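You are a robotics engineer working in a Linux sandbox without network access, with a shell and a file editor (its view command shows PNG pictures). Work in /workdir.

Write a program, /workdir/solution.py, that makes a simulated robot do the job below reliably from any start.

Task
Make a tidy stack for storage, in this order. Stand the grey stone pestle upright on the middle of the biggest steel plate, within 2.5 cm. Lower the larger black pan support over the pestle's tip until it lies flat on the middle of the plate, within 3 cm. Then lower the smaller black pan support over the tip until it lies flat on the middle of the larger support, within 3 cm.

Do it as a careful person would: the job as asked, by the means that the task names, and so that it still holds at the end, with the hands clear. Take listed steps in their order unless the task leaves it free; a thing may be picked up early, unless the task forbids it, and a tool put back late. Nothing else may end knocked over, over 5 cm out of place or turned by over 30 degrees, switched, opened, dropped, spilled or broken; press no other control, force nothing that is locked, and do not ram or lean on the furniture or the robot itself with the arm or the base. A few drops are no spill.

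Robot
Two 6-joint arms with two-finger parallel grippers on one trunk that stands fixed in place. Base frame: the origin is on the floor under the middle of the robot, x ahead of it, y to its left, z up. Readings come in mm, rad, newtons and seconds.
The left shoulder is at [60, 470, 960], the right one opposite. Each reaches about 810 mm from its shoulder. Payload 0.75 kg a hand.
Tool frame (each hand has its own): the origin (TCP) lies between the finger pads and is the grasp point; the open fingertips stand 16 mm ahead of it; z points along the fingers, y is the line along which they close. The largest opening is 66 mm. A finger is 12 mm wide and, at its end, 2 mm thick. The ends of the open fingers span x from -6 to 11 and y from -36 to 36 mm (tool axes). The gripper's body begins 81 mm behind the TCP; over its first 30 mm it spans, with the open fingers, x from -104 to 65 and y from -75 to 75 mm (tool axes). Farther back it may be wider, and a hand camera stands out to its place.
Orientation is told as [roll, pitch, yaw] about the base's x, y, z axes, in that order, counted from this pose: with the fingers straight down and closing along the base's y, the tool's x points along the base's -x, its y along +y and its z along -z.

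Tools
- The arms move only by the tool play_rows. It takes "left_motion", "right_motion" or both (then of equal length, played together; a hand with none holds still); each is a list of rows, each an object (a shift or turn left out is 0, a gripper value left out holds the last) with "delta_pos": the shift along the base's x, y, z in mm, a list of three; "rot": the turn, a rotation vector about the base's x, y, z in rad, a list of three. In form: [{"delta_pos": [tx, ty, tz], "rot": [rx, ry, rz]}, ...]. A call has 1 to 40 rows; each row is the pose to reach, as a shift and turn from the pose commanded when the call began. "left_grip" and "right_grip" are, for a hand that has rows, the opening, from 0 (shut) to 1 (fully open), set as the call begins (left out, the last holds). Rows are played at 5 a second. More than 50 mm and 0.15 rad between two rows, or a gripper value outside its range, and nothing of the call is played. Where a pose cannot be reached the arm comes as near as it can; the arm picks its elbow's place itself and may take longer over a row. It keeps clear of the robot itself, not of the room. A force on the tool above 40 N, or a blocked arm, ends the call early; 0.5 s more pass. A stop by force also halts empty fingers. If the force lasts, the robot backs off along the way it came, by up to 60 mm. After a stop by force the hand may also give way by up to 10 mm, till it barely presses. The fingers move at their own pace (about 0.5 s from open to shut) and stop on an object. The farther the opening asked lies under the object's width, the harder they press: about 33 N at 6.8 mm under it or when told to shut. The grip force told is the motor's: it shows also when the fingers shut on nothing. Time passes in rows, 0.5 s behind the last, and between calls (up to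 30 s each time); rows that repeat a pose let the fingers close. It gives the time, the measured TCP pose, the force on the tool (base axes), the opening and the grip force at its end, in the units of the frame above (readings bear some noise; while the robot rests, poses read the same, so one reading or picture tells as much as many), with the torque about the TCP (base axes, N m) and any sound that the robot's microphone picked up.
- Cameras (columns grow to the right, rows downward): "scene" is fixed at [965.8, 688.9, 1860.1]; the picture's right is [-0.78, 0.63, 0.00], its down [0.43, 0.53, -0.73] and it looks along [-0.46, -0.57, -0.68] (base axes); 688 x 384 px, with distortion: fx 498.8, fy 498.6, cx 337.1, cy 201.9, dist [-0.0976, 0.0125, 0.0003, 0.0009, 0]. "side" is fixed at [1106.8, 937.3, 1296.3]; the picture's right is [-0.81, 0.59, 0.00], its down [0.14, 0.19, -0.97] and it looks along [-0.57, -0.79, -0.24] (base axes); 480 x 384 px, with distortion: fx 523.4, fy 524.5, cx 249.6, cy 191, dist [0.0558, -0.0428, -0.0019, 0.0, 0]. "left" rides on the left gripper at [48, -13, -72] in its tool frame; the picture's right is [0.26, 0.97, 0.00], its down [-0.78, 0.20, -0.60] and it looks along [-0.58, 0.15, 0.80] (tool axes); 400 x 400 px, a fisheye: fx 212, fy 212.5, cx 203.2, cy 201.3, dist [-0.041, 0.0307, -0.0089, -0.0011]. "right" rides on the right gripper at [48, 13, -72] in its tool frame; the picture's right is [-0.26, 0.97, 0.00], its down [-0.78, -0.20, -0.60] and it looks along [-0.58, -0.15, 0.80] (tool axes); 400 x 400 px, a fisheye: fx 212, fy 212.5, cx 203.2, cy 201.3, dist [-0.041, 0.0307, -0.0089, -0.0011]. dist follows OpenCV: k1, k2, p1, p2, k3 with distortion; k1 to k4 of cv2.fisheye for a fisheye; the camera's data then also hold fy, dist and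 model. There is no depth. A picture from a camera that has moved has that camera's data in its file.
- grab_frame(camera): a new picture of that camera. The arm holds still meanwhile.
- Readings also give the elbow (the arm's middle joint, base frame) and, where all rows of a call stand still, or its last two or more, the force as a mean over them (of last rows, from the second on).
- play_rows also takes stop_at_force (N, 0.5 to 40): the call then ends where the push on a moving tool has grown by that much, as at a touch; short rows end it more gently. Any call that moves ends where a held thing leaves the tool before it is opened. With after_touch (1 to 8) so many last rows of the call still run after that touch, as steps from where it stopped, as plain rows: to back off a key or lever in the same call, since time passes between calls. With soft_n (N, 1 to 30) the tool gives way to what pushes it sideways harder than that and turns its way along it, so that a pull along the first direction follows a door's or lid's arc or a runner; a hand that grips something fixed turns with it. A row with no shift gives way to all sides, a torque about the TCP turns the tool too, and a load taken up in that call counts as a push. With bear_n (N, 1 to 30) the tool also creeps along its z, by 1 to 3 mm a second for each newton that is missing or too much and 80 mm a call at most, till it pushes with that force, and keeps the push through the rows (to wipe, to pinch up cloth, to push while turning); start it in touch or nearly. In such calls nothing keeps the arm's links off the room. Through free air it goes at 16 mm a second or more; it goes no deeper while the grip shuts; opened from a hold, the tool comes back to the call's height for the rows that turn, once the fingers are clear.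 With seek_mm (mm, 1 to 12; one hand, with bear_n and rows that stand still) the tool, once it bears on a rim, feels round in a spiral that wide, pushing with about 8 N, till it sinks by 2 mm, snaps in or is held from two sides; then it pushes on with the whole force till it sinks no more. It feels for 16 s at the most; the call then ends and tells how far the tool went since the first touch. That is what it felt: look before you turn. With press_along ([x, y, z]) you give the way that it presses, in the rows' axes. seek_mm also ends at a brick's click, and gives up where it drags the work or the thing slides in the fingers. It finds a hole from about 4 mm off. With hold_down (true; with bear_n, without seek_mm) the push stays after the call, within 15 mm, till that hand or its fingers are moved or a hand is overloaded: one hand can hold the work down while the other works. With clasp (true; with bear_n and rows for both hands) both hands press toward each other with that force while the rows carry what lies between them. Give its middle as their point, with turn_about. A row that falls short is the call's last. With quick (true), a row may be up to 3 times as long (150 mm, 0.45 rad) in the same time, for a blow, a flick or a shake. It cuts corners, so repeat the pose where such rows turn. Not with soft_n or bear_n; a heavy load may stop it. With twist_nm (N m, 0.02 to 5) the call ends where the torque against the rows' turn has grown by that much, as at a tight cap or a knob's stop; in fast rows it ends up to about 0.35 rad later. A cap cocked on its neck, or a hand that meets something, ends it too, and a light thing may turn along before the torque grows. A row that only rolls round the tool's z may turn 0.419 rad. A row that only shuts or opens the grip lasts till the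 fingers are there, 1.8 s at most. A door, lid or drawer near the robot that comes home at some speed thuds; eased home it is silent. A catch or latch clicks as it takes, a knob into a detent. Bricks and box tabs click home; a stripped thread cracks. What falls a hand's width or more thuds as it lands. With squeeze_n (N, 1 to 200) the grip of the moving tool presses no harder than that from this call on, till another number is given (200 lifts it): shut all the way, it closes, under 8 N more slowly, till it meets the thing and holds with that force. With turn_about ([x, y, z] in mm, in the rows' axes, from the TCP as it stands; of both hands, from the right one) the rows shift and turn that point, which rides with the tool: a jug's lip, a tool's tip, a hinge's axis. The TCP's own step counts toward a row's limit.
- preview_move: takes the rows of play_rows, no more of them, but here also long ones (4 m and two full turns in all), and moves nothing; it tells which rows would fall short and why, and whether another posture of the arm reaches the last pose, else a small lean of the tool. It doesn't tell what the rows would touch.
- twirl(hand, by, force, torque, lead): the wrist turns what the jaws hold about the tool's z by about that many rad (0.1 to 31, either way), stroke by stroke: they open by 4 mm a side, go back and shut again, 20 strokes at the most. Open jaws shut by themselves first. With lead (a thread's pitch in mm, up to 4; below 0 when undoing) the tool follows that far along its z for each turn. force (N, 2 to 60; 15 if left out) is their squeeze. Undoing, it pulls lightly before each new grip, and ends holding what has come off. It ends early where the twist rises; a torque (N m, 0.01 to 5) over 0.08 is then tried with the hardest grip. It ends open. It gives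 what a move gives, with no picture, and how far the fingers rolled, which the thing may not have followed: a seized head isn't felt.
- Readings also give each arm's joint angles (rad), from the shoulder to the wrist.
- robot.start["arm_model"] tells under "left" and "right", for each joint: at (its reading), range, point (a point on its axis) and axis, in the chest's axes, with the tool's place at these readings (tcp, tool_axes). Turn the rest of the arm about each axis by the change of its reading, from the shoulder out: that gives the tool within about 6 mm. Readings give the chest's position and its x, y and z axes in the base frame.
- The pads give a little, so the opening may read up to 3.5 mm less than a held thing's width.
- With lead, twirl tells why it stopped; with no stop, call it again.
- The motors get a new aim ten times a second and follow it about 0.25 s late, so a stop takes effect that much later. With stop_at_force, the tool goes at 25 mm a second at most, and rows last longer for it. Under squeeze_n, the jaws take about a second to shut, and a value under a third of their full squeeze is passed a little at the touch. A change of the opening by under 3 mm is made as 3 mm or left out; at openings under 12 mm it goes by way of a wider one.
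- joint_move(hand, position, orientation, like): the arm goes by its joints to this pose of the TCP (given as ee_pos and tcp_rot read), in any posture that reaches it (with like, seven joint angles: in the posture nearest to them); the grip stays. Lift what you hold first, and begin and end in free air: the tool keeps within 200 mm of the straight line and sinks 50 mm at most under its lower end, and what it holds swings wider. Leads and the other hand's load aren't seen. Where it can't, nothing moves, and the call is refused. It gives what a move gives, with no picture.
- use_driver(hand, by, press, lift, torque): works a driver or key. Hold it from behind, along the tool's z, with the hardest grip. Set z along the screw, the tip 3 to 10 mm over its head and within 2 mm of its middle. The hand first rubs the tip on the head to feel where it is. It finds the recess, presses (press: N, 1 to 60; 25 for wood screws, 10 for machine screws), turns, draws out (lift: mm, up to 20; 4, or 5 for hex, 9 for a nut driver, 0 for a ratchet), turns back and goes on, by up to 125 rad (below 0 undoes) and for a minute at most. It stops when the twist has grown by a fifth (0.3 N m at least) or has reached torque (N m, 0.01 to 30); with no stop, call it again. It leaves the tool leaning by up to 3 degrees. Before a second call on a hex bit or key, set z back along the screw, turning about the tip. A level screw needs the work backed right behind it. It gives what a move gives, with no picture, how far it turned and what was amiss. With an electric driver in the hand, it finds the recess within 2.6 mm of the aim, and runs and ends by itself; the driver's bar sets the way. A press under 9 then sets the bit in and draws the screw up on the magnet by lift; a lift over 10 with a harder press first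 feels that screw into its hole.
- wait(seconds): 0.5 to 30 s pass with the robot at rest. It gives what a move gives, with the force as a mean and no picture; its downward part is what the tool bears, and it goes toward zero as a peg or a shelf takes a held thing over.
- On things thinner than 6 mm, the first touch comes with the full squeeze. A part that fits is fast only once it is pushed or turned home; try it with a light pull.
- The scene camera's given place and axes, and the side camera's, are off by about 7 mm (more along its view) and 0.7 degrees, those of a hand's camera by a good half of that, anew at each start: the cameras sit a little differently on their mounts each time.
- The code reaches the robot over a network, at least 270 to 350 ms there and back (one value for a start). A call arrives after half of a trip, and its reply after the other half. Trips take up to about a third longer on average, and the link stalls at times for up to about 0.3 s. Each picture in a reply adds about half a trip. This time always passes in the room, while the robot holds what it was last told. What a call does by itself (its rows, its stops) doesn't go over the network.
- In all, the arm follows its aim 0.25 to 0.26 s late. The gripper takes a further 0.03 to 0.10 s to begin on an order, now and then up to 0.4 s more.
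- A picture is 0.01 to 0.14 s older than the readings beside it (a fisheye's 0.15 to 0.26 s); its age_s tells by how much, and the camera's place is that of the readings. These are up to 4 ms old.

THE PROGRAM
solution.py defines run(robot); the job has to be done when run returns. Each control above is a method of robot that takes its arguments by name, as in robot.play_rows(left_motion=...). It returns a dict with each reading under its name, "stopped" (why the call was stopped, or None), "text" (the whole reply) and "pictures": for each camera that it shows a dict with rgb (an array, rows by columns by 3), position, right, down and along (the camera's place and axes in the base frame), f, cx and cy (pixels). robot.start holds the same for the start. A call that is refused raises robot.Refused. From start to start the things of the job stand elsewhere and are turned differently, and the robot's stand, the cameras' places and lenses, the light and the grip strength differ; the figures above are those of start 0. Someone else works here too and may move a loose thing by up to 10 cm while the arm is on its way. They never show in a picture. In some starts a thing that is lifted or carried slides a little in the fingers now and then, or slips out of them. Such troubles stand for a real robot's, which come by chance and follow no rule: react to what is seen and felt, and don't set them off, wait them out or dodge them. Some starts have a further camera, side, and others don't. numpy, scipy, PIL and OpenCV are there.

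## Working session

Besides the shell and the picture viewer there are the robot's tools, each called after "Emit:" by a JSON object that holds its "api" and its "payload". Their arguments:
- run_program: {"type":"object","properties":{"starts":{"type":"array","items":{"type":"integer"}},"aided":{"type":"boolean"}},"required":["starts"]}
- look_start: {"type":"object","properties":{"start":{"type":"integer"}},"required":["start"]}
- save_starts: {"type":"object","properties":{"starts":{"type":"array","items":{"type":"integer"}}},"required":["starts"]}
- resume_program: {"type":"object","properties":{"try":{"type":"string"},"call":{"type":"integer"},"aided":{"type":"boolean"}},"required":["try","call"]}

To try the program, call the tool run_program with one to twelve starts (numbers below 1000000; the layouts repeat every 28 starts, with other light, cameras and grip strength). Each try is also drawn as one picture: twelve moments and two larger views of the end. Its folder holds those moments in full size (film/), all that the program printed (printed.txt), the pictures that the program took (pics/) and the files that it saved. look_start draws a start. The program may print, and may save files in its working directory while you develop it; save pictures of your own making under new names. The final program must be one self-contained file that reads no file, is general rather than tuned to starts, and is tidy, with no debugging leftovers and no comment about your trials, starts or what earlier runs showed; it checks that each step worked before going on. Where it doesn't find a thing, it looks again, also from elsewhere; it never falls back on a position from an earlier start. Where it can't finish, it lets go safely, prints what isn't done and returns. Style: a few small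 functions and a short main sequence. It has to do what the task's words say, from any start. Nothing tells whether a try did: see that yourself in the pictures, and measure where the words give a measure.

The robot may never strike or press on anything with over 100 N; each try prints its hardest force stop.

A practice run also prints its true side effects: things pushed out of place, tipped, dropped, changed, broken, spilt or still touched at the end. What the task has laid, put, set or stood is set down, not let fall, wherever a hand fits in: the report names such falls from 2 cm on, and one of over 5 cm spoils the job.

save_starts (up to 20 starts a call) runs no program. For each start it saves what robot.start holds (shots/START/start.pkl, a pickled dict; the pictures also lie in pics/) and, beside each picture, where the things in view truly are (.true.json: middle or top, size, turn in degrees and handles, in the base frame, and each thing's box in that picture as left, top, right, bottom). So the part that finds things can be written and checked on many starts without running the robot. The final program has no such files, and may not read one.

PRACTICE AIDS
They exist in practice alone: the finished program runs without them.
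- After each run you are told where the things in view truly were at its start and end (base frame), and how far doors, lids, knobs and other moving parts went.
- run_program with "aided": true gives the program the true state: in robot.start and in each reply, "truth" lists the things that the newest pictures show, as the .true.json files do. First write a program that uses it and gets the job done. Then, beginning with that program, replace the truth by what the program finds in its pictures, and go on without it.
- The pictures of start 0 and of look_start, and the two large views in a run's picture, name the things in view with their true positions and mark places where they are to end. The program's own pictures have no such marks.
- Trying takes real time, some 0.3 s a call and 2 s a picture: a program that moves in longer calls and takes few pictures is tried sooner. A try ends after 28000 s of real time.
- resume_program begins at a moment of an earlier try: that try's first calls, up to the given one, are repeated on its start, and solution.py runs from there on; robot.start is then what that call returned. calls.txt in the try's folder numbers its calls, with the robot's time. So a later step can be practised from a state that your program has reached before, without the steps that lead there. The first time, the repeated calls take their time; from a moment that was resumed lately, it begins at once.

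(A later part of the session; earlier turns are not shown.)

```bash
cd /workdir; cat > tab.py <<'E'
import json,glob,pickle,os
for s in sorted(int(x) for x in os.listdir('shots')):
    T={}
    for f in glob.glob(f'shots/{s}/pics/*.true.json'):
        for t in json.load(open(f))['things']: T[t['name']]=t
    d=pickle.load(open(f'shots/{s}/start.pkl','rb'))
    print(s,list(d['pictures']), d['pictures']['scene']['position'], d['pictures']['scene']['rgb'].shape, d['chest position'], d['left_ee_pos'],d['right_ee_pos'])
    for n,t in sorted(T.items()):
        print('    ',n,t['centre'],t.get('size'),t.get('yaw'),t.get('tilt'),t.get('foot_top_z'))
E
python3 tab.py
```

```text
0 ['scene', 'right', 'left', 'side'] [ 965.8  688.9 1860.1] (384, 688, 3) [0.1, -0.1, 960.1] [268.5, 110.1, 1079.7] [266.4, -114.4, 1080.2]
     fourth top prep drawer [440.0, 165.0, 717.0] None None None None
     middle pan support [425.0, -334.0, 878.0] [189.0, 189.0, 37.0] -90.0 0 [860.0, 897.0]
     near pan support [461.0, 263.0, 878.0] [159.0, 159.0, 37.0] 3.0 0 [860.0, 897.0]
     steel dinner plate [570.0, 10.0, 872.0] [270.0, 270.0, 24.0] 90.0 0 [860.0, 884.0]
     stone pestle [392.0, 122.0, 936.0] [42.0, 42.0, 152.0] -16.0 0 [860.0, 1012.0]
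     sweet lime half [635.0, 205.0, 878.0] [58.0, 55.0, 28.0] -90.0 0 [864.0, 892.0]
1 ['scene', 'right', 'left', 'side'] [ 893.4 -522.9 1536. ] (384, 688, 3) [0.1, -0.1, 959.8] [270.8, 104.8, 1107.0] [271.2, -103.8, 1079.8]
     fifth top prep drawer [440.0, -305.0, 717.0] None None None None
     fourth top prep drawer [440.0, 165.0, 717.0] None None None None
     middle pan support [448.0, -277.0, 878.0] [189.0, 189.0, 37.0] 0.0 0 [860.0, 897.0]
     near pan support [413.0, 305.0, 878.0] [159.0, 159.0, 37.0] -8.0 0 [860.0, 897.0]
     steel dinner plate [570.0, 10.0, 872.0] [270.0, 270.0, 24.0] 90.0 0 [860.0, 884.0]
     stone pestle [335.0, 133.0, 936.0] [42.0, 42.0, 152.0] -77.0 0 [860.0, 1012.0]
     sweet lime half [635.0, 205.0, 878.0] [58.0, 55.0, 28.0] -90.0 0 [864.0, 892.0]
2 ['scene', 'right', 'left', 'side'] [ 852.7 -373.1 1784.3] (384, 688, 3) [-0.1, 0.2, 959.9] [267.5, 111.8, 1079.9] [258.4, -132.0, 1124.1]
     fourth top prep drawer [440.0, 165.0, 717.0] None None None None
     middle pan support [438.0, -371.0, 878.0] [189.0, 189.0, 37.0] -174.0 0 [860.0, 897.0]
     near pan support [385.0, 308.0, 878.0] [159.0, 159.0, 37.0] 3.0 0 [860.0, 897.0]
     steel dinner plate [570.0, 10.0, 872.0] [270.0, 270.0, 24.0] 90.0 0 [860.0, 884.0]
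     stone pestle [378.0, 122.0, 936.0] [42.0, 42.0, 152.0] 140.0 0 [860.0, 1012.0]
     sweet lime half [635.0, 205.0, 878.0] [58.0, 55.0, 28.0] -90.0 0 [864.0, 892.0]
3 ['scene', 'right', 'left', 'side'] [1143.  -372.1 1550.5] (384, 688, 3) [0.1, -0.1, 960.0] [261.3, 126.2, 1080.8] [276.9, -85.8, 1080.2]
     fifth top prep drawer [440.0, -255.0, 717.0] None None None None
     fourth top prep drawer [440.0, 215.0, 717.0] None None None None
     middle pan support [419.0, -309.0, 878.0] [189.0, 189.0, 37.0] 40.0 0 [860.0, 897.0]
     near pan support [434.0, 499.0, 878.0] [159.0, 159.0, 37.0] -76.0 0 [860.0, 897.0]
     steel dinner plate [570.0, 60.0, 872.0] [270.0, 270.0, 24.0] 90.0 0 [860.0, 884.0]
     stone pestle [340.0, 104.0, 936.0] [42.0, 42.0, 152.0] -75.0 0 [860.0, 1012.0]
     sweet lime half [635.0, 255.0, 878.0] [58.0, 55.0, 28.0] -90.0 0 [864.0, 892.0]
4 ['scene', 'right', 'left', 'side'] [ 944.2  546.4 1536.1] (384, 688, 3) [-0.1, -0.2, 960.0] [268.9, 110.8, 1079.9] [297.9, -192.2, 1128.5]
     fourth top prep drawer [440.0, 165.0, 717.0] None None None None
     middle pan support [417.0, -330.0, 878.0] [189.0, 189.0, 37.0] 176.0 0 [860.0, 897.0]
     mustard seed tumbler [600.0, -390.0, 895.0] [54.0, 54.0, 70.0] -90.0 0 [860.0, 930.0]
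     near pan support [391.0, 321.0, 878.0] [159.0, 159.0, 37.0] 133.0 0 [860.0, 897.0]
     steel dinner plate [570.0, 10.0, 872.0] [270.0, 270.0, 24.0] 90.0 0 [860.0, 884.0]
     stone pestle [323.0, 125.0, 936.0] [42.0, 42.0, 152.0] -99.0 0 [860.0, 1012.0]
     sweet lime half [635.0, 205.0, 878.0] [58.0, 55.0, 28.0] -90.0 0 [864.0, 892.0]
5 ['scene', 'right', 'left', 'side'] [ 703.2  649.7 1584.5] (384, 688, 3) [0.0, -0.1, 960.1] [277.5, 85.4, 1080.0] [366.4, -302.8, 1081.4]
     fifth top prep drawer [490.0, -355.0, 717.0] None None None None
     fourth top prep drawer [490.0, 115.0, 717.0] None None None None
     middle pan support [503.0, -398.0, 878.0] [189.0, 189.0, 37.0] -177.0 0 [860.0, 897.0]
     mustard seed tumbler [650.0, -440.0, 895.0] [54.0, 54.0, 70.0] -90.0 0 [860.0, 930.0]
     near pan support [419.0, 291.0, 878.0] [159.0, 159.0, 37.0] -89.0 0 [860.0, 897.0]
     round spice box [750.0, -280.0, 888.0] [200.0, 196.0, 55.0] -90.0 0 [860.0, 915.0]
     spice box lid [750.0, -280.0, 932.0] [208.0, 208.0, 34.0] -90.0 0 [915.0, 949.0]
     steel dinner plate [620.0, -40.0, 872.0] [270.0, 270.0, 24.0] 90.0 0 [860.0, 884.0]
     stone pestle [395.0, -17.0, 936.0] [42.0, 42.0, 152.0] -33.0 0 [860.0, 1012.0]
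6 ['scene', 'right', 'left', 'side'] [ 793.2 -376.3 1759.8] (384, 688, 3) [0.1, 0.0, 960.0] [266.4, 114.5, 1080.4] [270.3, -105.6, 1080.3]
     fifth top prep drawer [440.0, -305.0, 717.0] None None None None
     fourth top prep drawer [440.0, 165.0, 717.0] None None None None
     middle pan support [420.0, -257.0, 878.0] [189.0, 189.0, 37.0] 168.0 0 [860.0, 897.0]
     near pan support [447.0, 407.0, 878.0] [159.0, 159.0, 37.0] 78.0 0 [860.0, 897.0]
     steel dinner plate [570.0, 10.0, 872.0] [270.0, 270.0, 24.0] 90.0 0 [860.0, 884.0]
     stone pestle [389.0, 25.0, 936.0] [42.0, 42.0, 152.0] -92.0 0 [860.0, 1012.0]
     sweet lime half [635.0, 205.0, 878.0] [58.0, 55.0, 28.0] -90.0 0 [864.0, 892.0]
7 ['scene', 'right', 'left', 'side'] [ 971.3  -28.4 1812.5] (384, 688, 3) [-0.0, -0.2, 959.9] [259.6, 130.5, 1113.7] [273.1, -96.6, 1079.8]
     fifth top prep drawer [440.0, -305.0, 717.0] None None None None
     fourth top prep drawer [440.0, 165.0, 717.0] None None None None
     middle pan support [398.0, -315.0, 878.0] [189.0, 189.0, 37.0] -46.0 0 [860.0, 897.0]
     near pan support [478.0, 422.0, 878.0] [159.0, 159.0, 37.0] 92.0 0 [860.0, 897.0]
     steel dinner plate [570.0, 10.0, 872.0] [270.0, 270.0, 24.0] 90.0 0 [860.0, 884.0]
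     stone pestle [321.0, 238.0, 936.0] [42.0, 42.0, 152.0] 47.0 0 [860.0, 1012.0]
8 ['scene', 'right', 'left', 'side'] [1172.   261.  1582.1] (384, 688, 3) [0.0, 0.1, 960.0] [273.8, 95.4, 1079.6] [307.9, -175.0, 1126.4]
     fifth top prep drawer [440.0, -305.0, 717.0] None None None None
     fourth top prep drawer [440.0, 165.0, 717.0] None None None None
     middle pan support [439.0, -338.0, 878.0] [189.0, 189.0, 37.0] -14.0 0 [860.0, 897.0]
     mustard seed tumbler [600.0, -390.0, 895.0] [54.0, 54.0, 70.0] -90.0 0 [860.0, 930.0]
     near pan support [430.0, 378.0, 878.0] [159.0, 159.0, 37.0] -133.0 0 [860.0, 897.0]
     spice box lid [700.0, -230.0, 932.0] [208.0, 208.0, 34.0] -90.0 0 [915.0, 949.0]
     steel dinner plate [570.0, 10.0, 872.0] [270.0, 270.0, 24.0] 90.0 0 [860.0, 884.0]
     stone pestle [379.0, 30.0, 936.0] [42.0, 42.0, 152.0] 172.0 0 [860.0, 1012.0]
     sweet lime half [635.0, 205.0, 878.0] [58.0, 55.0, 28.0] -90.0 0 [864.0, 892.0]
9 ['scene', 'right', 'left', 'side'] [1114.4  344.9 1523.8] (384, 688, 3) [-0.0, 0.1, 960.0] [272.8, 98.9, 1080.1] [301.1, -186.6, 1080.6]
     fifth top prep drawer [440.0, -305.0, 717.0] None None None None
     fourth top prep drawer [440.0, 165.0, 717.0] None None None None
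     middle pan support [456.0, -386.0, 878.0] [189.0, 189.0, 37.0] 4.0 0 [860.0, 897.0]
     mustard seed tumbler [600.0, -390.0, 895.0] [54.0, 54.0, 70.0] -90.0 0 [860.0, 930.0]
     near pan support [402.0, 323.0, 878.0] [159.0, 159.0, 37.0] 96.0 0 [860.0, 897.0]
     round spice box [700.0, -230.0, 888.0] [200.0, 196.0, 55.0] -90.0 0 [860.0, 915.0]
     spice box lid [700.0, -230.0, 932.0] [208.0, 208.0, 34.0] -90.0 0 [915.0, 949.0]
     steel dinner plate [570.0, 10.0, 872.0] [270.0, 270.0, 24.0] 90.0 0 [860.0, 884.0]
     stone pestle [337.0, 77.0, 936.0] [42.0, 42.0, 152.0] -167.0 0 [860.0, 1012.0]
     sweet lime half [635.0, 205.0, 878.0] [58.0, 55.0, 28.0] -90.0 0 [864.0, 892.0]
10 ['scene', 'right', 'left', 'side'] [1162.  -161.3 1527.1] (384, 688, 3) [0.0, -0.1, 959.8] [263.7, 120.7, 1118.6] [262.7, -122.4, 1080.4]
     fifth top prep drawer [440.0, -255.0, 717.0] None None None None
     fourth top prep drawer [440.0, 215.0, 717.0] None None None None
     middle pan support [403.0, -276.0, 878.0] [189.0, 189.0, 37.0] -62.0 0 [860.0, 897.0]
     mustard seed tumbler [600.0, -340.0, 895.0] [54.0, 54.0, 70.0] -90.0 0 [860.0, 930.0]
     near pan support [396.0, 367.0, 878.0] [159.0, 159.0, 37.0] -124.0 0 [860.0, 897.0]
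     steel dinner plate [570.0, 60.0, 872.0] [270.0, 270.0, 24.0] 90.0 0 [860.0, 884.0]
     stone pestle [328.0, 75.0, 936.0] [42.0, 42.0, 152.0] -126.0 0 [860.0, 1012.0]
11 ['scene', 'right', 'left', 'side'] [ 807.  -695.8 1490.5] (384, 688, 3) [0.2, -0.0, 960.0] [266.5, 115.5, 1080.2] [351.6, -227.2, 1080.7]
     fifth top prep drawer [440.0, -305.0, 717.0] None None None None
     fourth top prep drawer [440.0, 165.0, 717.0] None None None None
     middle pan support [403.0, -309.0, 878.0] [189.0, 189.0, 37.0] 159.0 0 [860.0, 897.0]
     mustard seed tumbler [600.0, -390.0, 895.0] [54.0, 54.0, 70.0] -90.0 0 [860.0, 930.0]
     near pan support [441.0, 327.0, 878.0] [159.0, 159.0, 37.0] -30.0 0 [860.0, 897.0]
     round spice box [700.0, -230.0, 888.0] [200.0, 196.0, 55.0] -90.0 0 [860.0, 915.0]
     spice box lid [700.0, -230.0, 932.0] [208.0, 208.0, 34.0] -90.0 0 [915.0, 949.0]
     steel dinner plate [570.0, 10.0, 872.0] [270.0, 270.0, 24.0] 90.0 0 [860.0, 884.0]
     stone pestle [371.0, 52.0, 936.0] [42.0, 42.0, 152.0] -102.0 0 [860.0, 1012.0]
     sweet lime half [635.0, 205.0, 878.0] [58.0, 55.0, 28.0] -90.0 0 [864.0, 892.0]
12 ['scene', 'right', 'left', 'side'] [ 936.7 -229.1 1735.5] (384, 688, 3) [-0.0, 0.1, 960.1] [305.8, 179.8, 1080.6] [271.3, -102.4, 1079.5]
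     fifth top prep drawer [440.0, -255.0, 717.0] None None None None
     fourth top prep drawer [440.0, 215.0, 717.0] None None None None
     fruit plate [660.0, 285.0, 869.0] [180.0, 180.0, 18.0] -90.0 0 [860.0, 878.0]
     middle pan support [396.0, -302.0, 878.0] [189.0, 189.0, 37.0] 91.0 0 [860.0, 897.0]
     mustard seed tumbler [600.0, -340.0, 895.0] [54.0, 54.0, 70.0] -90.0 0 [860.0, 930.0]
     near pan support [433.0, 353.0, 878.0] [159.0, 159.0, 37.0] -95.0 0 [860.0, 897.0]
     steel dinner plate [570.0, 60.0, 872.0] [270.0, 270.0, 24.0] 90.0 0 [860.0, 884.0]
     stone pestle [388.0, 225.0, 936.0] [42.0, 42.0, 152.0] -84.0 0 [860.0, 1012.0]
     sweet lime half [700.0, 280.0, 878.0] [58.0, 55.0, 28.0] -90.0 0 [864.0, 892.0]
13 ['scene', 'right', 'left', 'side'] [ 393.8  981.2 1674.9] (384, 688, 3) [0.1, -0.0, 959.9] [325.9, 719.8, 1065.4] [272.6, -99.4, 1080.0]
     dough plate [670.0, 700.0, 869.0] [200.0, 200.0, 18.0] -90.0 0 [860.0, 878.0]
     fifth top prep drawer [440.0, -305.0, 717.0] None None None None
     large dough ball [646.0, 728.0, 876.0] None None None None
     middle pan support [408.0, -276.0, 878.0] [189.0, 189.0, 37.0] 107.0 0 [860.0, 897.0]
     near pan support [433.0, 348.0, 878.0] [159.0, 159.0, 37.0] 82.0 0 [860.0, 897.0]
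     small dough ball [687.0, 658.0, 874.0] None None None None
     steel dinner plate [570.0, 10.0, 872.0] [270.0, 270.0, 24.0] 90.0 0 [860.0, 884.0]
     stone mortar [650.0, 490.0, 903.0] [136.0, 136.0, 86.0] -90.0 0 [860.0, 946.0]
     stone pestle [506.0, 197.0, 936.0] [42.0, 42.0, 152.0] 14.0 0 [860.0, 1012.0]
     third top prep drawer [440.0, 635.0, 717.0] None None None None
14 ['scene', 'right', 'left', 'side'] [ 937.9 -197.9 1817.5] (384, 688, 3) [-0.0, -0.0, 959.9] [278.6, 81.7, 1079.6] [353.5, -224.0, 1080.3]
     fifth top prep drawer [440.0, -305.0, 717.0] None None None None
     fourth top prep drawer [440.0, 165.0, 717.0] None None None None
     middle pan support [407.0, -393.0, 878.0] [189.0, 189.0, 37.0] 6.0 0 [860.0, 897.0]
     mustard seed tumbler [600.0, -390.0, 895.0] [54.0, 54.0, 70.0] -90.0 0 [860.0, 930.0]
     near pan support [392.0, 369.0, 878.0] [159.0, 159.0, 37.0] -81.0 0 [860.0, 897.0]
     round spice box [700.0, -230.0, 888.0] [200.0, 196.0, 55.0] -90.0 0 [860.0, 915.0]
     spice box lid [700.0, -230.0, 932.0] [208.0, 208.0, 34.0] -90.0 0 [915.0, 949.0]
     steel dinner plate [570.0, 10.0, 872.0] [270.0, 270.0, 24.0] 90.0 0 [860.0, 884.0]
     stone pestle [345.0, 104.0, 936.0] [42.0, 42.0, 152.0] -30.0 0 [860.0, 1012.0]
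     sweet lime half [635.0, 205.0, 878.0] [58.0, 55.0, 28.0] -90.0 0 [864.0, 892.0]
15 ['scene', 'right', 'left', 'side'] [1224.8  -25.  1536.9] (384, 688, 3) [0.0, 0.0, 960.1] [280.4, 73.3, 1079.1] [304.4, -180.2, 1115.4]
     fifth top prep drawer [440.0, -305.0, 717.0] None None None None
     fourth top prep drawer [440.0, 165.0, 717.0] None None None None
     middle pan support [424.0, -374.0, 878.0] [189.0, 189.0, 37.0] 89.0 0 [860.0, 897.0]
     mustard seed tumbler [600.0, -390.0, 895.0] [54.0, 54.0, 70.0] -90.0 0 [860.0, 930.0]
     near pan support [435.0, 374.0, 878.0] [159.0, 159.0, 37.0] 4.0 0 [860.0, 897.0]
     spice box lid [700.0, -230.0, 932.0] [208.0, 208.0, 34.0] -90.0 0 [915.0, 949.0]
     steel dinner plate [570.0, 10.0, 872.0] [270.0, 270.0, 24.0] 90.0 0 [860.0, 884.0]
     stone pestle [387.0, 133.0, 936.0] [42.0, 42.0, 152.0] -41.0 0 [860.0, 1012.0]
     sweet lime half [635.0, 205.0, 878.0] [58.0, 55.0, 28.0] -90.0 0 [864.0, 892.0]
16 ['scene', 'right', 'left', 'side'] [ 921.3 -541.6 1564.5] (384, 688, 3) [-0.1, 0.1, 960.0] [264.3, 120.1, 1080.6] [275.1, -92.3, 1108.1]
     fourth top prep drawer [440.0, 165.0, 717.0] None None None None
     middle pan support [450.0, -283.0, 878.0] [189.0, 189.0, 37.0] -9.0 0 [860.0, 897.0]
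     near pan support [449.0, 413.0, 878.0] [159.0, 159.0, 37.0] 112.0 0 [860.0, 897.0]
     steel dinner plate [570.0, 10.0, 872.0] [270.0, 270.0, 24.0] 90.0 0 [860.0, 884.0]
     stone pestle [382.0, 122.0, 936.0] [42.0, 42.0, 152.0] -140.0 0 [860.0, 1012.0]
     sweet lime half [635.0, 205.0, 878.0] [58.0, 55.0, 28.0] -90.0 0 [864.0, 892.0]
17 ['scene', 'right', 'left', 'side'] [ 989.9 -288.7 1668.8] (384, 688, 3) [-0.1, 0.2, 960.0] [317.1, 157.9, 1080.7] [276.9, -86.7, 1079.7]
     fifth top prep drawer [440.0, -255.0, 717.0] None None None None
     fourth top prep drawer [440.0, 215.0, 717.0] None None None None
     fruit plate [660.0, 285.0, 869.0] [180.0, 180.0, 18.0] -90.0 0 [860.0, 878.0]
     middle pan support [447.0, -246.0, 878.0] [189.0, 189.0, 37.0] -13.0 0 [860.0, 897.0]
     near pan support [430.0, 404.0, 878.0] [159.0, 159.0, 37.0] -90.0 0 [860.0, 897.0]
     steel dinner plate [570.0, 60.0, 872.0] [270.0, 270.0, 24.0] 90.0 0 [860.0, 884.0]
     stone pestle [390.0, 178.0, 936.0] [42.0, 42.0, 152.0] 14.0 0 [860.0, 1012.0]
     sweet lime half [645.0, 320.0, 878.0] [58.0, 55.0, 28.0] -90.0 0 [864.0, 892.0]
18 ['scene', 'right', 'left', 'side'] [1030.2 -360.2 1749. ] (384, 688, 3) [-0.1, 0.2, 960.0] [285.6, 52.1, 1079.4] [350.3, -229.2, 1080.8]
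     fifth top prep drawer [440.0, -355.0, 717.0] None None None None
     fourth top prep drawer [440.0, 115.0, 717.0] None None None None
     middle pan support [396.0, -417.0, 878.0] [189.0, 189.0, 37.0] -135.0 0 [860.0, 897.0]
     mustard seed tumbler [600.0, -440.0, 895.0] [54.0, 54.0, 70.0] -90.0 0 [860.0, 930.0]
     near pan support [448.0, 351.0, 878.0] [159.0, 159.0, 37.0] -72.0 0 [860.0, 897.0]
     round spice box [700.0, -280.0, 888.0] [200.0, 196.0, 55.0] -90.0 0 [860.0, 915.0]
< truncated lines 169-205 >
...p prep drawer [440.0, -355.0, 717.0] None None None None
     fourth top prep drawer [440.0, 115.0, 717.0] None None None None
     middle pan support [403.0, -442.0, 878.0] [189.0, 189.0, 37.0] -152.0 0 [860.0, 897.0]
     mustard seed tumbler [600.0, -440.0, 895.0] [54.0, 54.0, 70.0] -90.0 0 [860.0, 930.0]
     near pan support [370.0, 296.0, 878.0] [159.0, 159.0, 37.0] -86.0 0 [860.0, 897.0]
     round spice box [700.0, -280.0, 888.0] [200.0, 196.0, 55.0] -90.0 0 [860.0, 915.0]
     spice box lid [700.0, -280.0, 932.0] [208.0, 208.0, 34.0] -90.0 0 [915.0, 949.0]
     steel dinner plate [570.0, -40.0, 872.0] [270.0, 270.0, 24.0] 90.0 0 [860.0, 884.0]
     stone pestle [339.0, 11.0, 936.0] [42.0, 42.0, 152.0] 47.0 0 [860.0, 1012.0]
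     sweet lime half [645.0, 220.0, 878.0] [58.0, 55.0, 28.0] -90.0 0 [864.0, 892.0]
23 ['scene', 'right', 'left', 'side'] [1106.2 -167.4 1540.6] (384, 688, 3) [-0.0, 0.0, 960.0] [267.3, 113.7, 1080.4] [269.9, -106.9, 1079.6]
     fifth top prep drawer [440.0, -305.0, 717.0] None None None None
     fourth top prep drawer [440.0, 165.0, 717.0] None None None None
     middle pan support [437.0, -252.0, 878.0] [189.0, 189.0, 37.0] -102.0 0 [860.0, 897.0]
     near pan support [431.0, 317.0, 878.0] [159.0, 159.0, 37.0] -95.0 0 [860.0, 897.0]
     steel dinner plate [570.0, 10.0, 872.0] [270.0, 270.0, 24.0] 90.0 0 [860.0, 884.0]
     stone pestle [344.0, 94.0, 936.0] [42.0, 42.0, 152.0] -163.0 0 [860.0, 1012.0]
     sweet lime half [635.0, 205.0, 878.0] [58.0, 55.0, 28.0] -90.0 0 [864.0, 892.0]
24 ['scene', 'right', 'left', 'side'] [1074.8 -344.4 1668.7] (384, 688, 3) [0.1, -0.1, 960.0] [283.6, 59.4, 1079.6] [318.7, -270.9, 1125.9]
     fifth top prep drawer [440.0, -355.0, 717.0] None None None None
     fourth top prep drawer [440.0, 115.0, 717.0] None None None None
     fruit plate [660.0, 185.0, 869.0] [180.0, 180.0, 18.0] -90.0 0 [860.0, 878.0]
     middle pan support [424.0, -424.0, 878.0] [189.0, 189.0, 37.0] 143.0 0 [860.0, 897.0]
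     mustard seed tumbler [600.0, -440.0, 895.0] [54.0, 54.0, 70.0] -90.0 0 [860.0, 930.0]
     near pan support [365.0, 284.0, 878.0] [159.0, 159.0, 37.0] -176.0 0 [860.0, 897.0]
     spice box lid [700.0, -280.0, 932.0] [208.0, 208.0, 34.0] -90.0 0 [915.0, 949.0]
     steel dinner plate [570.0, -40.0, 872.0] [270.0, 270.0, 24.0] 90.0 0 [860.0, 884.0]
     stone pestle [324.0, 3.0, 936.0] [42.0, 42.0, 152.0] 106.0 0 [860.0, 1012.0]
     sweet lime half [645.0, 220.0, 878.0] [58.0, 55.0, 28.0] -90.0 0 [864.0, 892.0]
25 ['scene', 'right', 'left', 'side'] [ 982.   522.4 1686.3] (384, 688, 3) [0.1, -0.0, 960.0] [301.9, 185.4, 1080.9] [280.5, -73.7, 1079.3]
     fifth top prep drawer [440.0, -255.0, 717.0] None None None None
     fourth top prep drawer [440.0, 215.0, 717.0] None None None None
     fruit plate [660.0, 285.0, 869.0] [180.0, 180.0, 18.0] -90.0 0 [860.0, 878.0]
     middle pan support [441.0, -234.0, 878.0] [189.0, 189.0, 37.0] 18.0 0 [860.0, 897.0]
     near pan support [433.0, 470.0, 878.0] [159.0, 159.0, 37.0] 92.0 0 [860.0, 897.0]
     steel dinner plate [570.0, 60.0, 872.0] [270.0, 270.0, 24.0] 90.0 0 [860.0, 884.0]
     stone pestle [441.0, 285.0, 936.0] [42.0, 42.0, 152.0] 45.0 0 [860.0, 1012.0]
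     sweet lime half [645.0, 320.0, 878.0] [58.0, 55.0, 28.0] -90.0 0 [864.0, 892.0]
26 ['scene', 'right', 'left', 'side'] [1071.6 -507.6 1478.2] (384, 688, 3) [0.1, -0.0, 960.0] [281.4, 71.5, 1079.4] [340.9, -241.9, 1080.4]
     fifth top prep drawer [440.0, -355.0, 717.0] None None None None
     fourth top prep drawer [440.0, 115.0, 717.0] None None None None
     middle pan support [396.0, -364.0, 878.0] [189.0, 189.0, 37.0] 116.0 0 [860.0, 897.0]
     mustard seed tumbler [600.0, -440.0, 895.0] [54.0, 54.0, 70.0] -90.0 0 [860.0, 930.0]
     near pan support [405.0, 265.0, 878.0] [159.0, 159.0, 37.0] 1.0 0 [860.0, 897.0]
     round spice box [700.0, -280.0, 888.0] [200.0, 196.0, 55.0] -90.0 0 [860.0, 915.0]
     spice box lid [700.0, -280.0, 932.0] [208.0, 208.0, 34.0] -90.0 0 [915.0, 949.0]
     steel dinner plate [570.0, -40.0, 872.0] [270.0, 270.0, 24.0] 90.0 0 [860.0, 884.0]
     stone pestle [361.0, -37.0, 936.0] [42.0, 42.0, 152.0] -60.0 0 [860.0, 1012.0]
     sweet lime half [645.0, 220.0, 878.0] [58.0, 55.0, 28.0] -90.0 0 [864.0, 892.0]
27 ['scene', 'right', 'left', 'side'] [ 968.4  405.  1597.2] (384, 688, 3) [-0.1, 0.0, 960.1] [266.9, 114.0, 1080.2] [276.6, -86.8, 1079.8]
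     fifth top prep drawer [440.0, -255.0, 717.0] None None None None
     fourth top prep drawer [440.0, 215.0, 717.0] None None None None
     middle pan support [392.0, -297.0, 878.0] [189.0, 189.0, 37.0] 176.0 0 [860.0, 897.0]
     near pan support [417.0, 311.0, 878.0] [159.0, 159.0, 37.0] -86.0 0 [860.0, 897.0]
     steel dinner plate [570.0, 60.0, 872.0] [270.0, 270.0, 24.0] 90.0 0 [860.0, 884.0]
     stone pestle [384.0, 185.0, 936.0] [42.0, 42.0, 152.0] 1.0 0 [860.0, 1012.0]
     sweet lime half [635.0, 255.0, 878.0] [58.0, 55.0, 28.0] -90.0 0 [864.0, 892.0]
28 ['scene', 'right', 'left', 'side'] [1126.5  123.4 1532.1] (384, 688, 3) [-0.0, -0.1, 959.9] [266.3, 115.3, 1080.1] [306.6, -177.6, 1103.0]
     fifth top prep drawer [440.0, -305.0, 717.0] None None None None
     fourth top prep drawer [440.0, 165.0, 717.0] None None None None
     middle pan support [425.0, -334.0, 878.0] [189.0, 189.0, 37.0] -90.0 0 [860.0, 897.0]
     mustard seed tumbler [600.0, -390.0, 895.0] [54.0, 54.0, 70.0] -90.0 0 [860.0, 930.0]
     near pan support [461.0, 263.0, 878.0] [159.0, 159.0, 37.0] 3.0 0 [860.0, 897.0]
     spice box lid [700.0, -230.0, 932.0] [208.0, 208.0, 34.0] -90.0 0 [915.0, 949.0]
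     steel dinner plate [570.0, 10.0, 872.0] [270.0, 270.0, 24.0] 90.0 0 [860.0, 884.0]
     stone pestle [392.0, 122.0, 936.0] [42.0, 42.0, 152.0] -16.0 0 [860.0, 1012.0]
     sweet lime half [635.0, 205.0, 878.0] [58.0, 55.0, 28.0] -90.0 0 [864.0, 892.0]
29 ['scene', 'right', 'left', 'side'] [1122.  -690.7 1749.6] (384, 688, 3) [0.0, -0.0, 960.1] [269.9, 106.1, 1080.3] [270.6, -104.9, 1080.2]
     fifth top prep drawer [440.0, -305.0, 717.0] None None None None
     fourth top prep drawer [440.0, 165.0, 717.0] None None None None
     middle pan support [448.0, -277.0, 878.0] [189.0, 189.0, 37.0] 0.0 0 [860.0, 897.0]
     near pan support [413.0, 305.0, 878.0] [159.0, 159.0, 37.0] -8.0 0 [860.0, 897.0]
     steel dinner plate [570.0, 10.0, 872.0] [270.0, 270.0, 24.0] 90.0 0 [860.0, 884.0]
     stone pestle [335.0, 133.0, 936.0] [42.0, 42.0, 152.0] -77.0 0 [860.0, 1012.0]
     sweet lime half [635.0, 205.0, 878.0] [58.0, 55.0, 28.0] -90.0 0 [864.0, 892.0]
30 ['scene', 'right', 'left', 'side'] [ 874.  -869.6 1891.7] (384, 688, 3) [0.0, -0.0, 959.7] [282.2, 66.5, 1079.4] [305.5, -179.6, 1133.8]
     fourth top prep drawer [440.0, 165.0, 717.0] None None None None
     middle pan support [438.0, -371.0, 878.0] [189.0, 189.0, 37.0] -174.0 0 [860.0, 897.0]
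     mustard seed tumbler [600.0, -390.0, 895.0] [54.0, 54.0, 70.0] -90.0 0 [860.0, 930.0]
     near pan support [385.0, 308.0, 878.0] [159.0, 159.0, 37.0] 3.0 0 [860.0, 897.0]
     steel dinner plate [570.0, 10.0, 872.0] [270.0, 270.0, 24.0] 90.0 0 [860.0, 884.0]
     stone pestle [378.0, 122.0, 936.0] [42.0, 42.0, 152.0] 140.0 0 [860.0, 1012.0]
     sweet lime half [635.0, 205.0, 878.0] [58.0, 55.0, 28.0] -90.0 0 [864.0, 892.0]
31 ['scene', 'right', 'left', 'side'] [1026.6  -82.3 1815.3] (384, 688, 3) [0.1, -0.1, 959.9] [304.0, 182.1, 1080.5] [271.2, -102.9, 1080.7]
     fifth top prep drawer [440.0, -255.0, 717.0] None None None None
     fourth top prep drawer [440.0, 215.0, 717.0] None None None None
     fruit plate [660.0, 285.0, 869.0] [180.0, 180.0, 18.0] -90.0 0 [860.0, 878.0]
     middle pan support [419.0, -309.0, 878.0] [189.0, 189.0, 37.0] 40.0 0 [860.0, 897.0]
     mustard seed tumbler [600.0, -340.0, 895.0] [54.0, 54.0, 70.0] -90.0 0 [860.0, 930.0]
     near pan support [434.0, 499.0, 878.0] [159.0, 159.0, 37.0] -76.0 0 [860.0, 897.0]
     steel dinner plate [570.0, 60.0, 872.0] [270.0, 270.0, 24.0] 90.0 0 [860.0, 884.0]
     stone pestle [340.0, 104.0, 936.0] [42.0, 42.0, 152.0] -75.0 0 [860.0, 1012.0]
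     sweet lime half [645.0, 320.0, 878.0] [58.0, 55.0, 28.0] -90.0 0 [864.0, 892.0]
32 ['scene', 'right', 'left', 'side'] [ 893.3 -216.6 1784.6] (384, 688, 3) [0.0, 0.1, 960.1] [279.3, 80.5, 1079.4] [306.1, -178.8, 1080.6]
     fifth top prep drawer [440.0, -305.0, 717.0] None None None None
     fourth top prep drawer [440.0, 165.0, 717.0] None None None None
     middle pan support [417.0, -330.0, 878.0] [189.0, 189.0, 37.0] 176.0 0 [860.0, 897.0]
     mustard seed tumbler [600.0, -390.0, 895.0] [54.0, 54.0, 70.0] -90.0 0 [860.0, 930.0]
     near pan support [391.0, 321.0, 878.0] [159.0, 159.0, 37.0] 133.0 0 [860.0, 897.0]
     round spice box [700.0, -230.0, 888.0] [200.0, 196.0, 55.0] -90.0 0 [860.0, 915.0]
     spice box lid [700.0, -230.0, 932.0] [208.0, 208.0, 34.0] -90.0 0 [915.0, 949.0]
     steel dinner plate [570.0, 10.0, 872.0] [270.0, 270.0, 24.0] 90.0 0 [860.0, 884.0]
     stone pestle [323.0, 125.0, 936.0] [42.0, 42.0, 152.0] -99.0 0 [860.0, 1012.0]
     sweet lime half [635.0, 205.0, 878.0] [58.0, 55.0, 28.0] -90.0 0 [864.0, 892.0]
33 ['scene', 'right', 'left', 'side'] [ 724.   589.4 1647.3] (384, 688, 3) [0.0, 0.2, 960.0] [286.8, 43.9, 1079.6] [355.1, -270.5, 1081.2]
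     fifth top prep drawer [490.0, -355.0, 717.0] None None None None
     fourth top prep drawer [490.0, 115.0, 717.0] None None None None
     middle pan support [503.0, -398.0, 878.0] [189.0, 189.0, 37.0] -177.0 0 [860.0, 897.0]
     mustard seed tumbler [650.0, -440.0, 895.0] [54.0, 54.0, 70.0] -90.0 0 [860.0, 930.0]
     near pan support [419.0, 291.0, 878.0] [159.0, 159.0, 37.0] -89.0 0 [860.0, 897.0]
     round spice box [750.0, -280.0, 888.0] [200.0, 196.0, 55.0] -90.0 0 [860.0, 915.0]
     spice box lid [750.0, -280.0, 932.0] [208.0, 208.0, 34.0] -90.0 0 [915.0, 949.0]
     steel dinner plate [620.0, -40.0, 872.0] [270.0, 270.0, 24.0] 90.0 0 [860.0, 884.0]
     stone pestle [395.0, -17.0, 936.0] [42.0, 42.0, 152.0] -33.0 0 [860.0, 1012.0]
34 ['scene', 'right', 'left', 'side'] [ 785.6 -799.9 1897.5] (384, 688, 3) [0.1, 0.0, 960.1] [266.0, 115.9, 1080.6] [308.6, -173.8, 1081.3]
     fifth top prep drawer [440.0, -305.0, 717.0] None None None None
     fourth top prep drawer [440.0, 165.0, 717.0] None None None None
     middle pan support [420.0, -257.0, 878.0] [189.0, 189.0, 37.0] 168.0 0 [860.0, 897.0]
     mustard seed tumbler [600.0, -390.0, 895.0] [54.0, 54.0, 70.0] -90.0 0 [860.0, 930.0]
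     near pan support [447.0, 407.0, 878.0] [159.0, 159.0, 37.0] 78.0 0 [860.0, 897.0]
     round spice box [700.0, -230.0, 888.0] [200.0, 196.0, 55.0] -90.0 0 [860.0, 915.0]
     spice box lid [700.0, -230.0, 932.0] [208.0, 208.0, 34.0] -90.0 0 [915.0, 949.0]
     steel dinner plate [570.0, 10.0, 872.0] [270.0, 270.0, 24.0] 90.0 0 [860.0, 884.0]
     stone pestle [389.0, 25.0, 936.0] [42.0, 42.0, 152.0] -92.0 0 [860.0, 1012.0]
     sweet lime half [635.0, 205.0, 878.0] [58.0, 55.0, 28.0] -90.0 0 [864.0, 892.0]
35 ['scene', 'right', 'left', 'side'] [1036.  -191.2 1726. ] (384, 688, 3) [-0.0, 0.0, 960.1] [275.3, 92.9, 1079.8] [275.7, -89.5, 1079.8]
     fourth top prep drawer [440.0, 165.0, 717.0] None None None None
     middle pan support [398.0, -315.0, 878.0] [189.0, 189.0, 37.0] -46.0 0 [860.0, 897.0]
     near pan support [478.0, 422.0, 878.0] [159.0, 159.0, 37.0] 92.0 0 [860.0, 897.0]
     steel dinner plate [570.0, 10.0, 872.0] [270.0, 270.0, 24.0] 90.0 0 [860.0, 884.0]
     stone pestle [321.0, 238.0, 936.0] [42.0, 42.0, 152.0] 47.0 0 [860.0, 1012.0]
     sweet lime half [635.0, 205.0, 878.0] [58.0, 55.0, 28.0] -90.0 0 [864.0, 892.0]
36 ['scene', 'right', 'left', 'side'] [ 409.4  679.3 1739.5] (384, 688, 3) [-0.1, -0.0, 960.0] [281.5, 71.8, 1079.3] [301.4, -185.7, 1081.1]
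     fifth top prep drawer [440.0, -305.0, 717.0] None None None None
     fourth top prep drawer [440.0, 165.0, 717.0] None None None None
     middle pan support [439.0, -338.0, 878.0] [189.0, 189.0, 37.0] -14.0 0 [860.0, 897.0]
     mustard seed tumbler [600.0, -390.0, 895.0] [54.0, 54.0, 70.0] -90.0 0 [860.0, 930.0]
     near pan support [430.0, 378.0, 878.0] [159.0, 159.0, 37.0] -133.0 0 [860.0, 897.0]
     round spice box [700.0, -230.0, 888.0] [200.0, 196.0, 55.0] -90.0 0 [860.0, 915.0]
     spice box lid [700.0, -230.0, 932.0] [208.0, 208.0, 34.0] -90.0 0 [915.0, 949.0]
     steel dinner plate [570.0, 10.0, 872.0] [270.0, 270.0, 24.0] 90.0 0 [860.0, 884.0]
     stone pestle [379.0, 30.0, 936.0] [42.0, 42.0, 152.0] 172.0 0 [860.0, 1012.0]
     sweet lime half [635.0, 205.0, 878.0] [58.0, 55.0, 28.0] -90.0 0 [864.0, 892.0]
37 ['scene', 'right', 'left', 'side'] [ 683.6  704.  1553.7] (384, 688, 3) [-0.0, -0.1, 959.9] [270.5, 105.4, 1080.4] [261.4, -124.9, 1080.4]
     fifth top prep drawer [440.0, -305.0, 717.0] None None None None
     fourth top prep drawer [440.0, 165.0, 717.0] None None None None
     middle pan support [456.0, -386.0, 878.0] [189.0, 189.0, 37.0] 4.0 0 [860.0, 897.0]
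     near pan support [402.0, 323.0, 878.0] [159.0, 159.0, 37.0] 96.0 0 [860.0, 897.0]
     steel dinner plate [570.0, 10.0, 872.0] [270.0, 270.0, 24.0] 90.0 0 [860.0, 884.0]
     stone pestle [337.0, 77.0, 936.0] [42.0, 42.0, 152.0] -167.0 0 [860.0, 1012.0]
     sweet lime half [635.0, 205.0, 878.0] [58.0, 55.0, 28.0] -90.0 0 [864.0, 892.0]
38 ['scene', 'right', 'left', 'side'] [ 662.9 -677.2 1576.3] (384, 688, 3) [-0.0, -0.0, 959.9] [269.6, 106.3, 1080.6] [270.7, -104.4, 1080.2]
     fifth top prep drawer [440.0, -255.0, 717.0] None None None None
     fourth top prep drawer [440.0, 215.0, 717.0] None None None None
     middle pan support [403.0, -276.0, 878.0] [189.0, 189.0, 37.0] -62.0 0 [860.0, 897.0]
     mustard seed tumbler [600.0, -340.0, 895.0] [54.0, 54.0, 70.0] -90.0 0 [860.0, 930.0]
     near pan support [396.0, 367.0, 878.0] [159.0, 159.0, 37.0] -124.0 0 [860.0, 897.0]
     steel dinner plate [570.0, 60.0, 872.0] [270.0, 270.0, 24.0] 90.0 0 [860.0, 884.0]
     stone pestle [328.0, 75.0, 936.0] [42.0, 42.0, 152.0] -126.0 0 [860.0, 1012.0]
     sweet lime half [635.0, 255.0, 878.0] [58.0, 55.0, 28.0] -90.0 0 [864.0, 892.0]
39 ['scene', 'right', 'left', 'side'] [1040.7  417.8 1568.7] (384, 688, 3) [0.2, -0.1, 960.0] [268.9, 109.2, 1080.3] [266.0, -115.4, 1080.5]
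     fifth top prep drawer [440.0, -305.0, 717.0] None None None None
     fourth top prep drawer [440.0, 165.0, 717.0] None None None None
     middle pan support [403.0, -309.0, 878.0] [189.0, 189.0, 37.0] 159.0 0 [860.0, 897.0]
     near pan support [441.0, 327.0, 878.0] [159.0, 159.0, 37.0] -30.0 0 [860.0, 897.0]
     steel dinner plate [570.0, 10.0, 872.0] [270.0, 270.0, 24.0] 90.0 0 [860.0, 884.0]
     stone pestle [371.0, 52.0, 936.0] [42.0, 42.0, 152.0] -102.0 0 [860.0, 1012.0]
     sweet lime half [635.0, 205.0, 878.0] [58.0, 55.0, 28.0] -90.0 0 [864.0, 892.0]
```

```bash
cd /workdir; mkdir -p v; cat > tab.py <<'E'
import json,glob,pickle,os
for s in sorted(int(x) for x in os.listdir('shots'))[:28]:
    T={}
    for f in glob.glob(f'shots/{s}/pics/*.true.json'):
        for t in json.load(open(f))['things']: T[t['name']]=t
    g=lambda n:(T[n]['centre'][:2],T[n]['yaw']) if n in T else None
    print(s,g('steel dinner plate')[0],g('stone pestle')[0],g('middle pan support'),g('near pan support'))
E
python3 tab.py
python3 - <<'E'
import cv2,numpy as np
ims=[cv2.imread(f'/workdir/shots/{s}/pics/000_scene.png') for s in range(12)]
for k in range(2):
    a=ims[6*k:6*k+6]
    cv2.imwrite(f'/workdir/v/m{k}.png',np.vstack([np.hstack(a[i:i+2]) for i in (0,2,4)]))
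E
```

```text
0 [570.0, 10.0] [392.0, 122.0] ([425.0, -334.0], -90.0) ([461.0, 263.0], 3.0)
1 [570.0, 10.0] [335.0, 133.0] ([448.0, -277.0], 0.0) ([413.0, 305.0], -8.0)
2 [570.0, 10.0] [378.0, 122.0] ([438.0, -371.0], -174.0) ([385.0, 308.0], 3.0)
3 [570.0, 60.0] [340.0, 104.0] ([419.0, -309.0], 40.0) ([434.0, 499.0], -76.0)
4 [570.0, 10.0] [323.0, 125.0] ([417.0, -330.0], 176.0) ([391.0, 321.0], 133.0)
5 [620.0, -40.0] [395.0, -17.0] ([503.0, -398.0], -177.0) ([419.0, 291.0], -89.0)
6 [570.0, 10.0] [389.0, 25.0] ([420.0, -257.0], 168.0) ([447.0, 407.0], 78.0)
7 [570.0, 10.0] [321.0, 238.0] ([398.0, -315.0], -46.0) ([478.0, 422.0], 92.0)
8 [570.0, 10.0] [379.0, 30.0] ([439.0, -338.0], -14.0) ([430.0, 378.0], -133.0)
9 [570.0, 10.0] [337.0, 77.0] ([456.0, -386.0], 4.0) ([402.0, 323.0], 96.0)
10 [570.0, 60.0] [328.0, 75.0] ([403.0, -276.0], -62.0) ([396.0, 367.0], -124.0)
11 [570.0, 10.0] [371.0, 52.0] ([403.0, -309.0], 159.0) ([441.0, 327.0], -30.0)
12 [570.0, 60.0] [388.0, 225.0] ([396.0, -302.0], 91.0) ([433.0, 353.0], -95.0)
13 [570.0, 10.0] [506.0, 197.0] ([408.0, -276.0], 107.0) ([433.0, 348.0], 82.0)
14 [570.0, 10.0] [345.0, 104.0] ([407.0, -393.0], 6.0) ([392.0, 369.0], -81.0)
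15 [570.0, 10.0] [387.0, 133.0] ([424.0, -374.0], 89.0) ([435.0, 374.0], 4.0)
16 [570.0, 10.0] [382.0, 122.0] ([450.0, -283.0], -9.0) ([449.0, 413.0], 112.0)
17 [570.0, 60.0] [390.0, 178.0] ([447.0, -246.0], -13.0) ([430.0, 404.0], -90.0)
18 [570.0, -40.0] [445.0, 171.0] ([396.0, -417.0], -135.0) ([448.0, 351.0], -72.0)
19 [570.0, -40.0] [326.0, 209.0] ([402.0, -344.0], -64.0) ([450.0, 250.0], 90.0)
20 [570.0, 60.0] [493.0, 267.0] ([427.0, -231.0], -34.0) ([428.0, 405.0], -88.0)
21 [570.0, 10.0] [331.0, 66.0] ([426.0, -299.0], 50.0) ([394.0, 381.0], -158.0)
22 [570.0, -40.0] [339.0, 11.0] ([403.0, -442.0], -152.0) ([370.0, 296.0], -86.0)
23 [570.0, 10.0] [344.0, 94.0] ([437.0, -252.0], -102.0) ([431.0, 317.0], -95.0)
24 [570.0, -40.0] [324.0, 3.0] ([424.0, -424.0], 143.0) ([365.0, 284.0], -176.0)
25 [570.0, 60.0] [441.0, 285.0] ([441.0, -234.0], 18.0) ([433.0, 470.0], 92.0)
26 [570.0, -40.0] [361.0, -37.0] ([396.0, -364.0], 116.0) ([405.0, 265.0], 1.0)
27 [570.0, 60.0] [384.0, 185.0] ([392.0, -297.0], 176.0) ([417.0, 311.0], -86.0)
```

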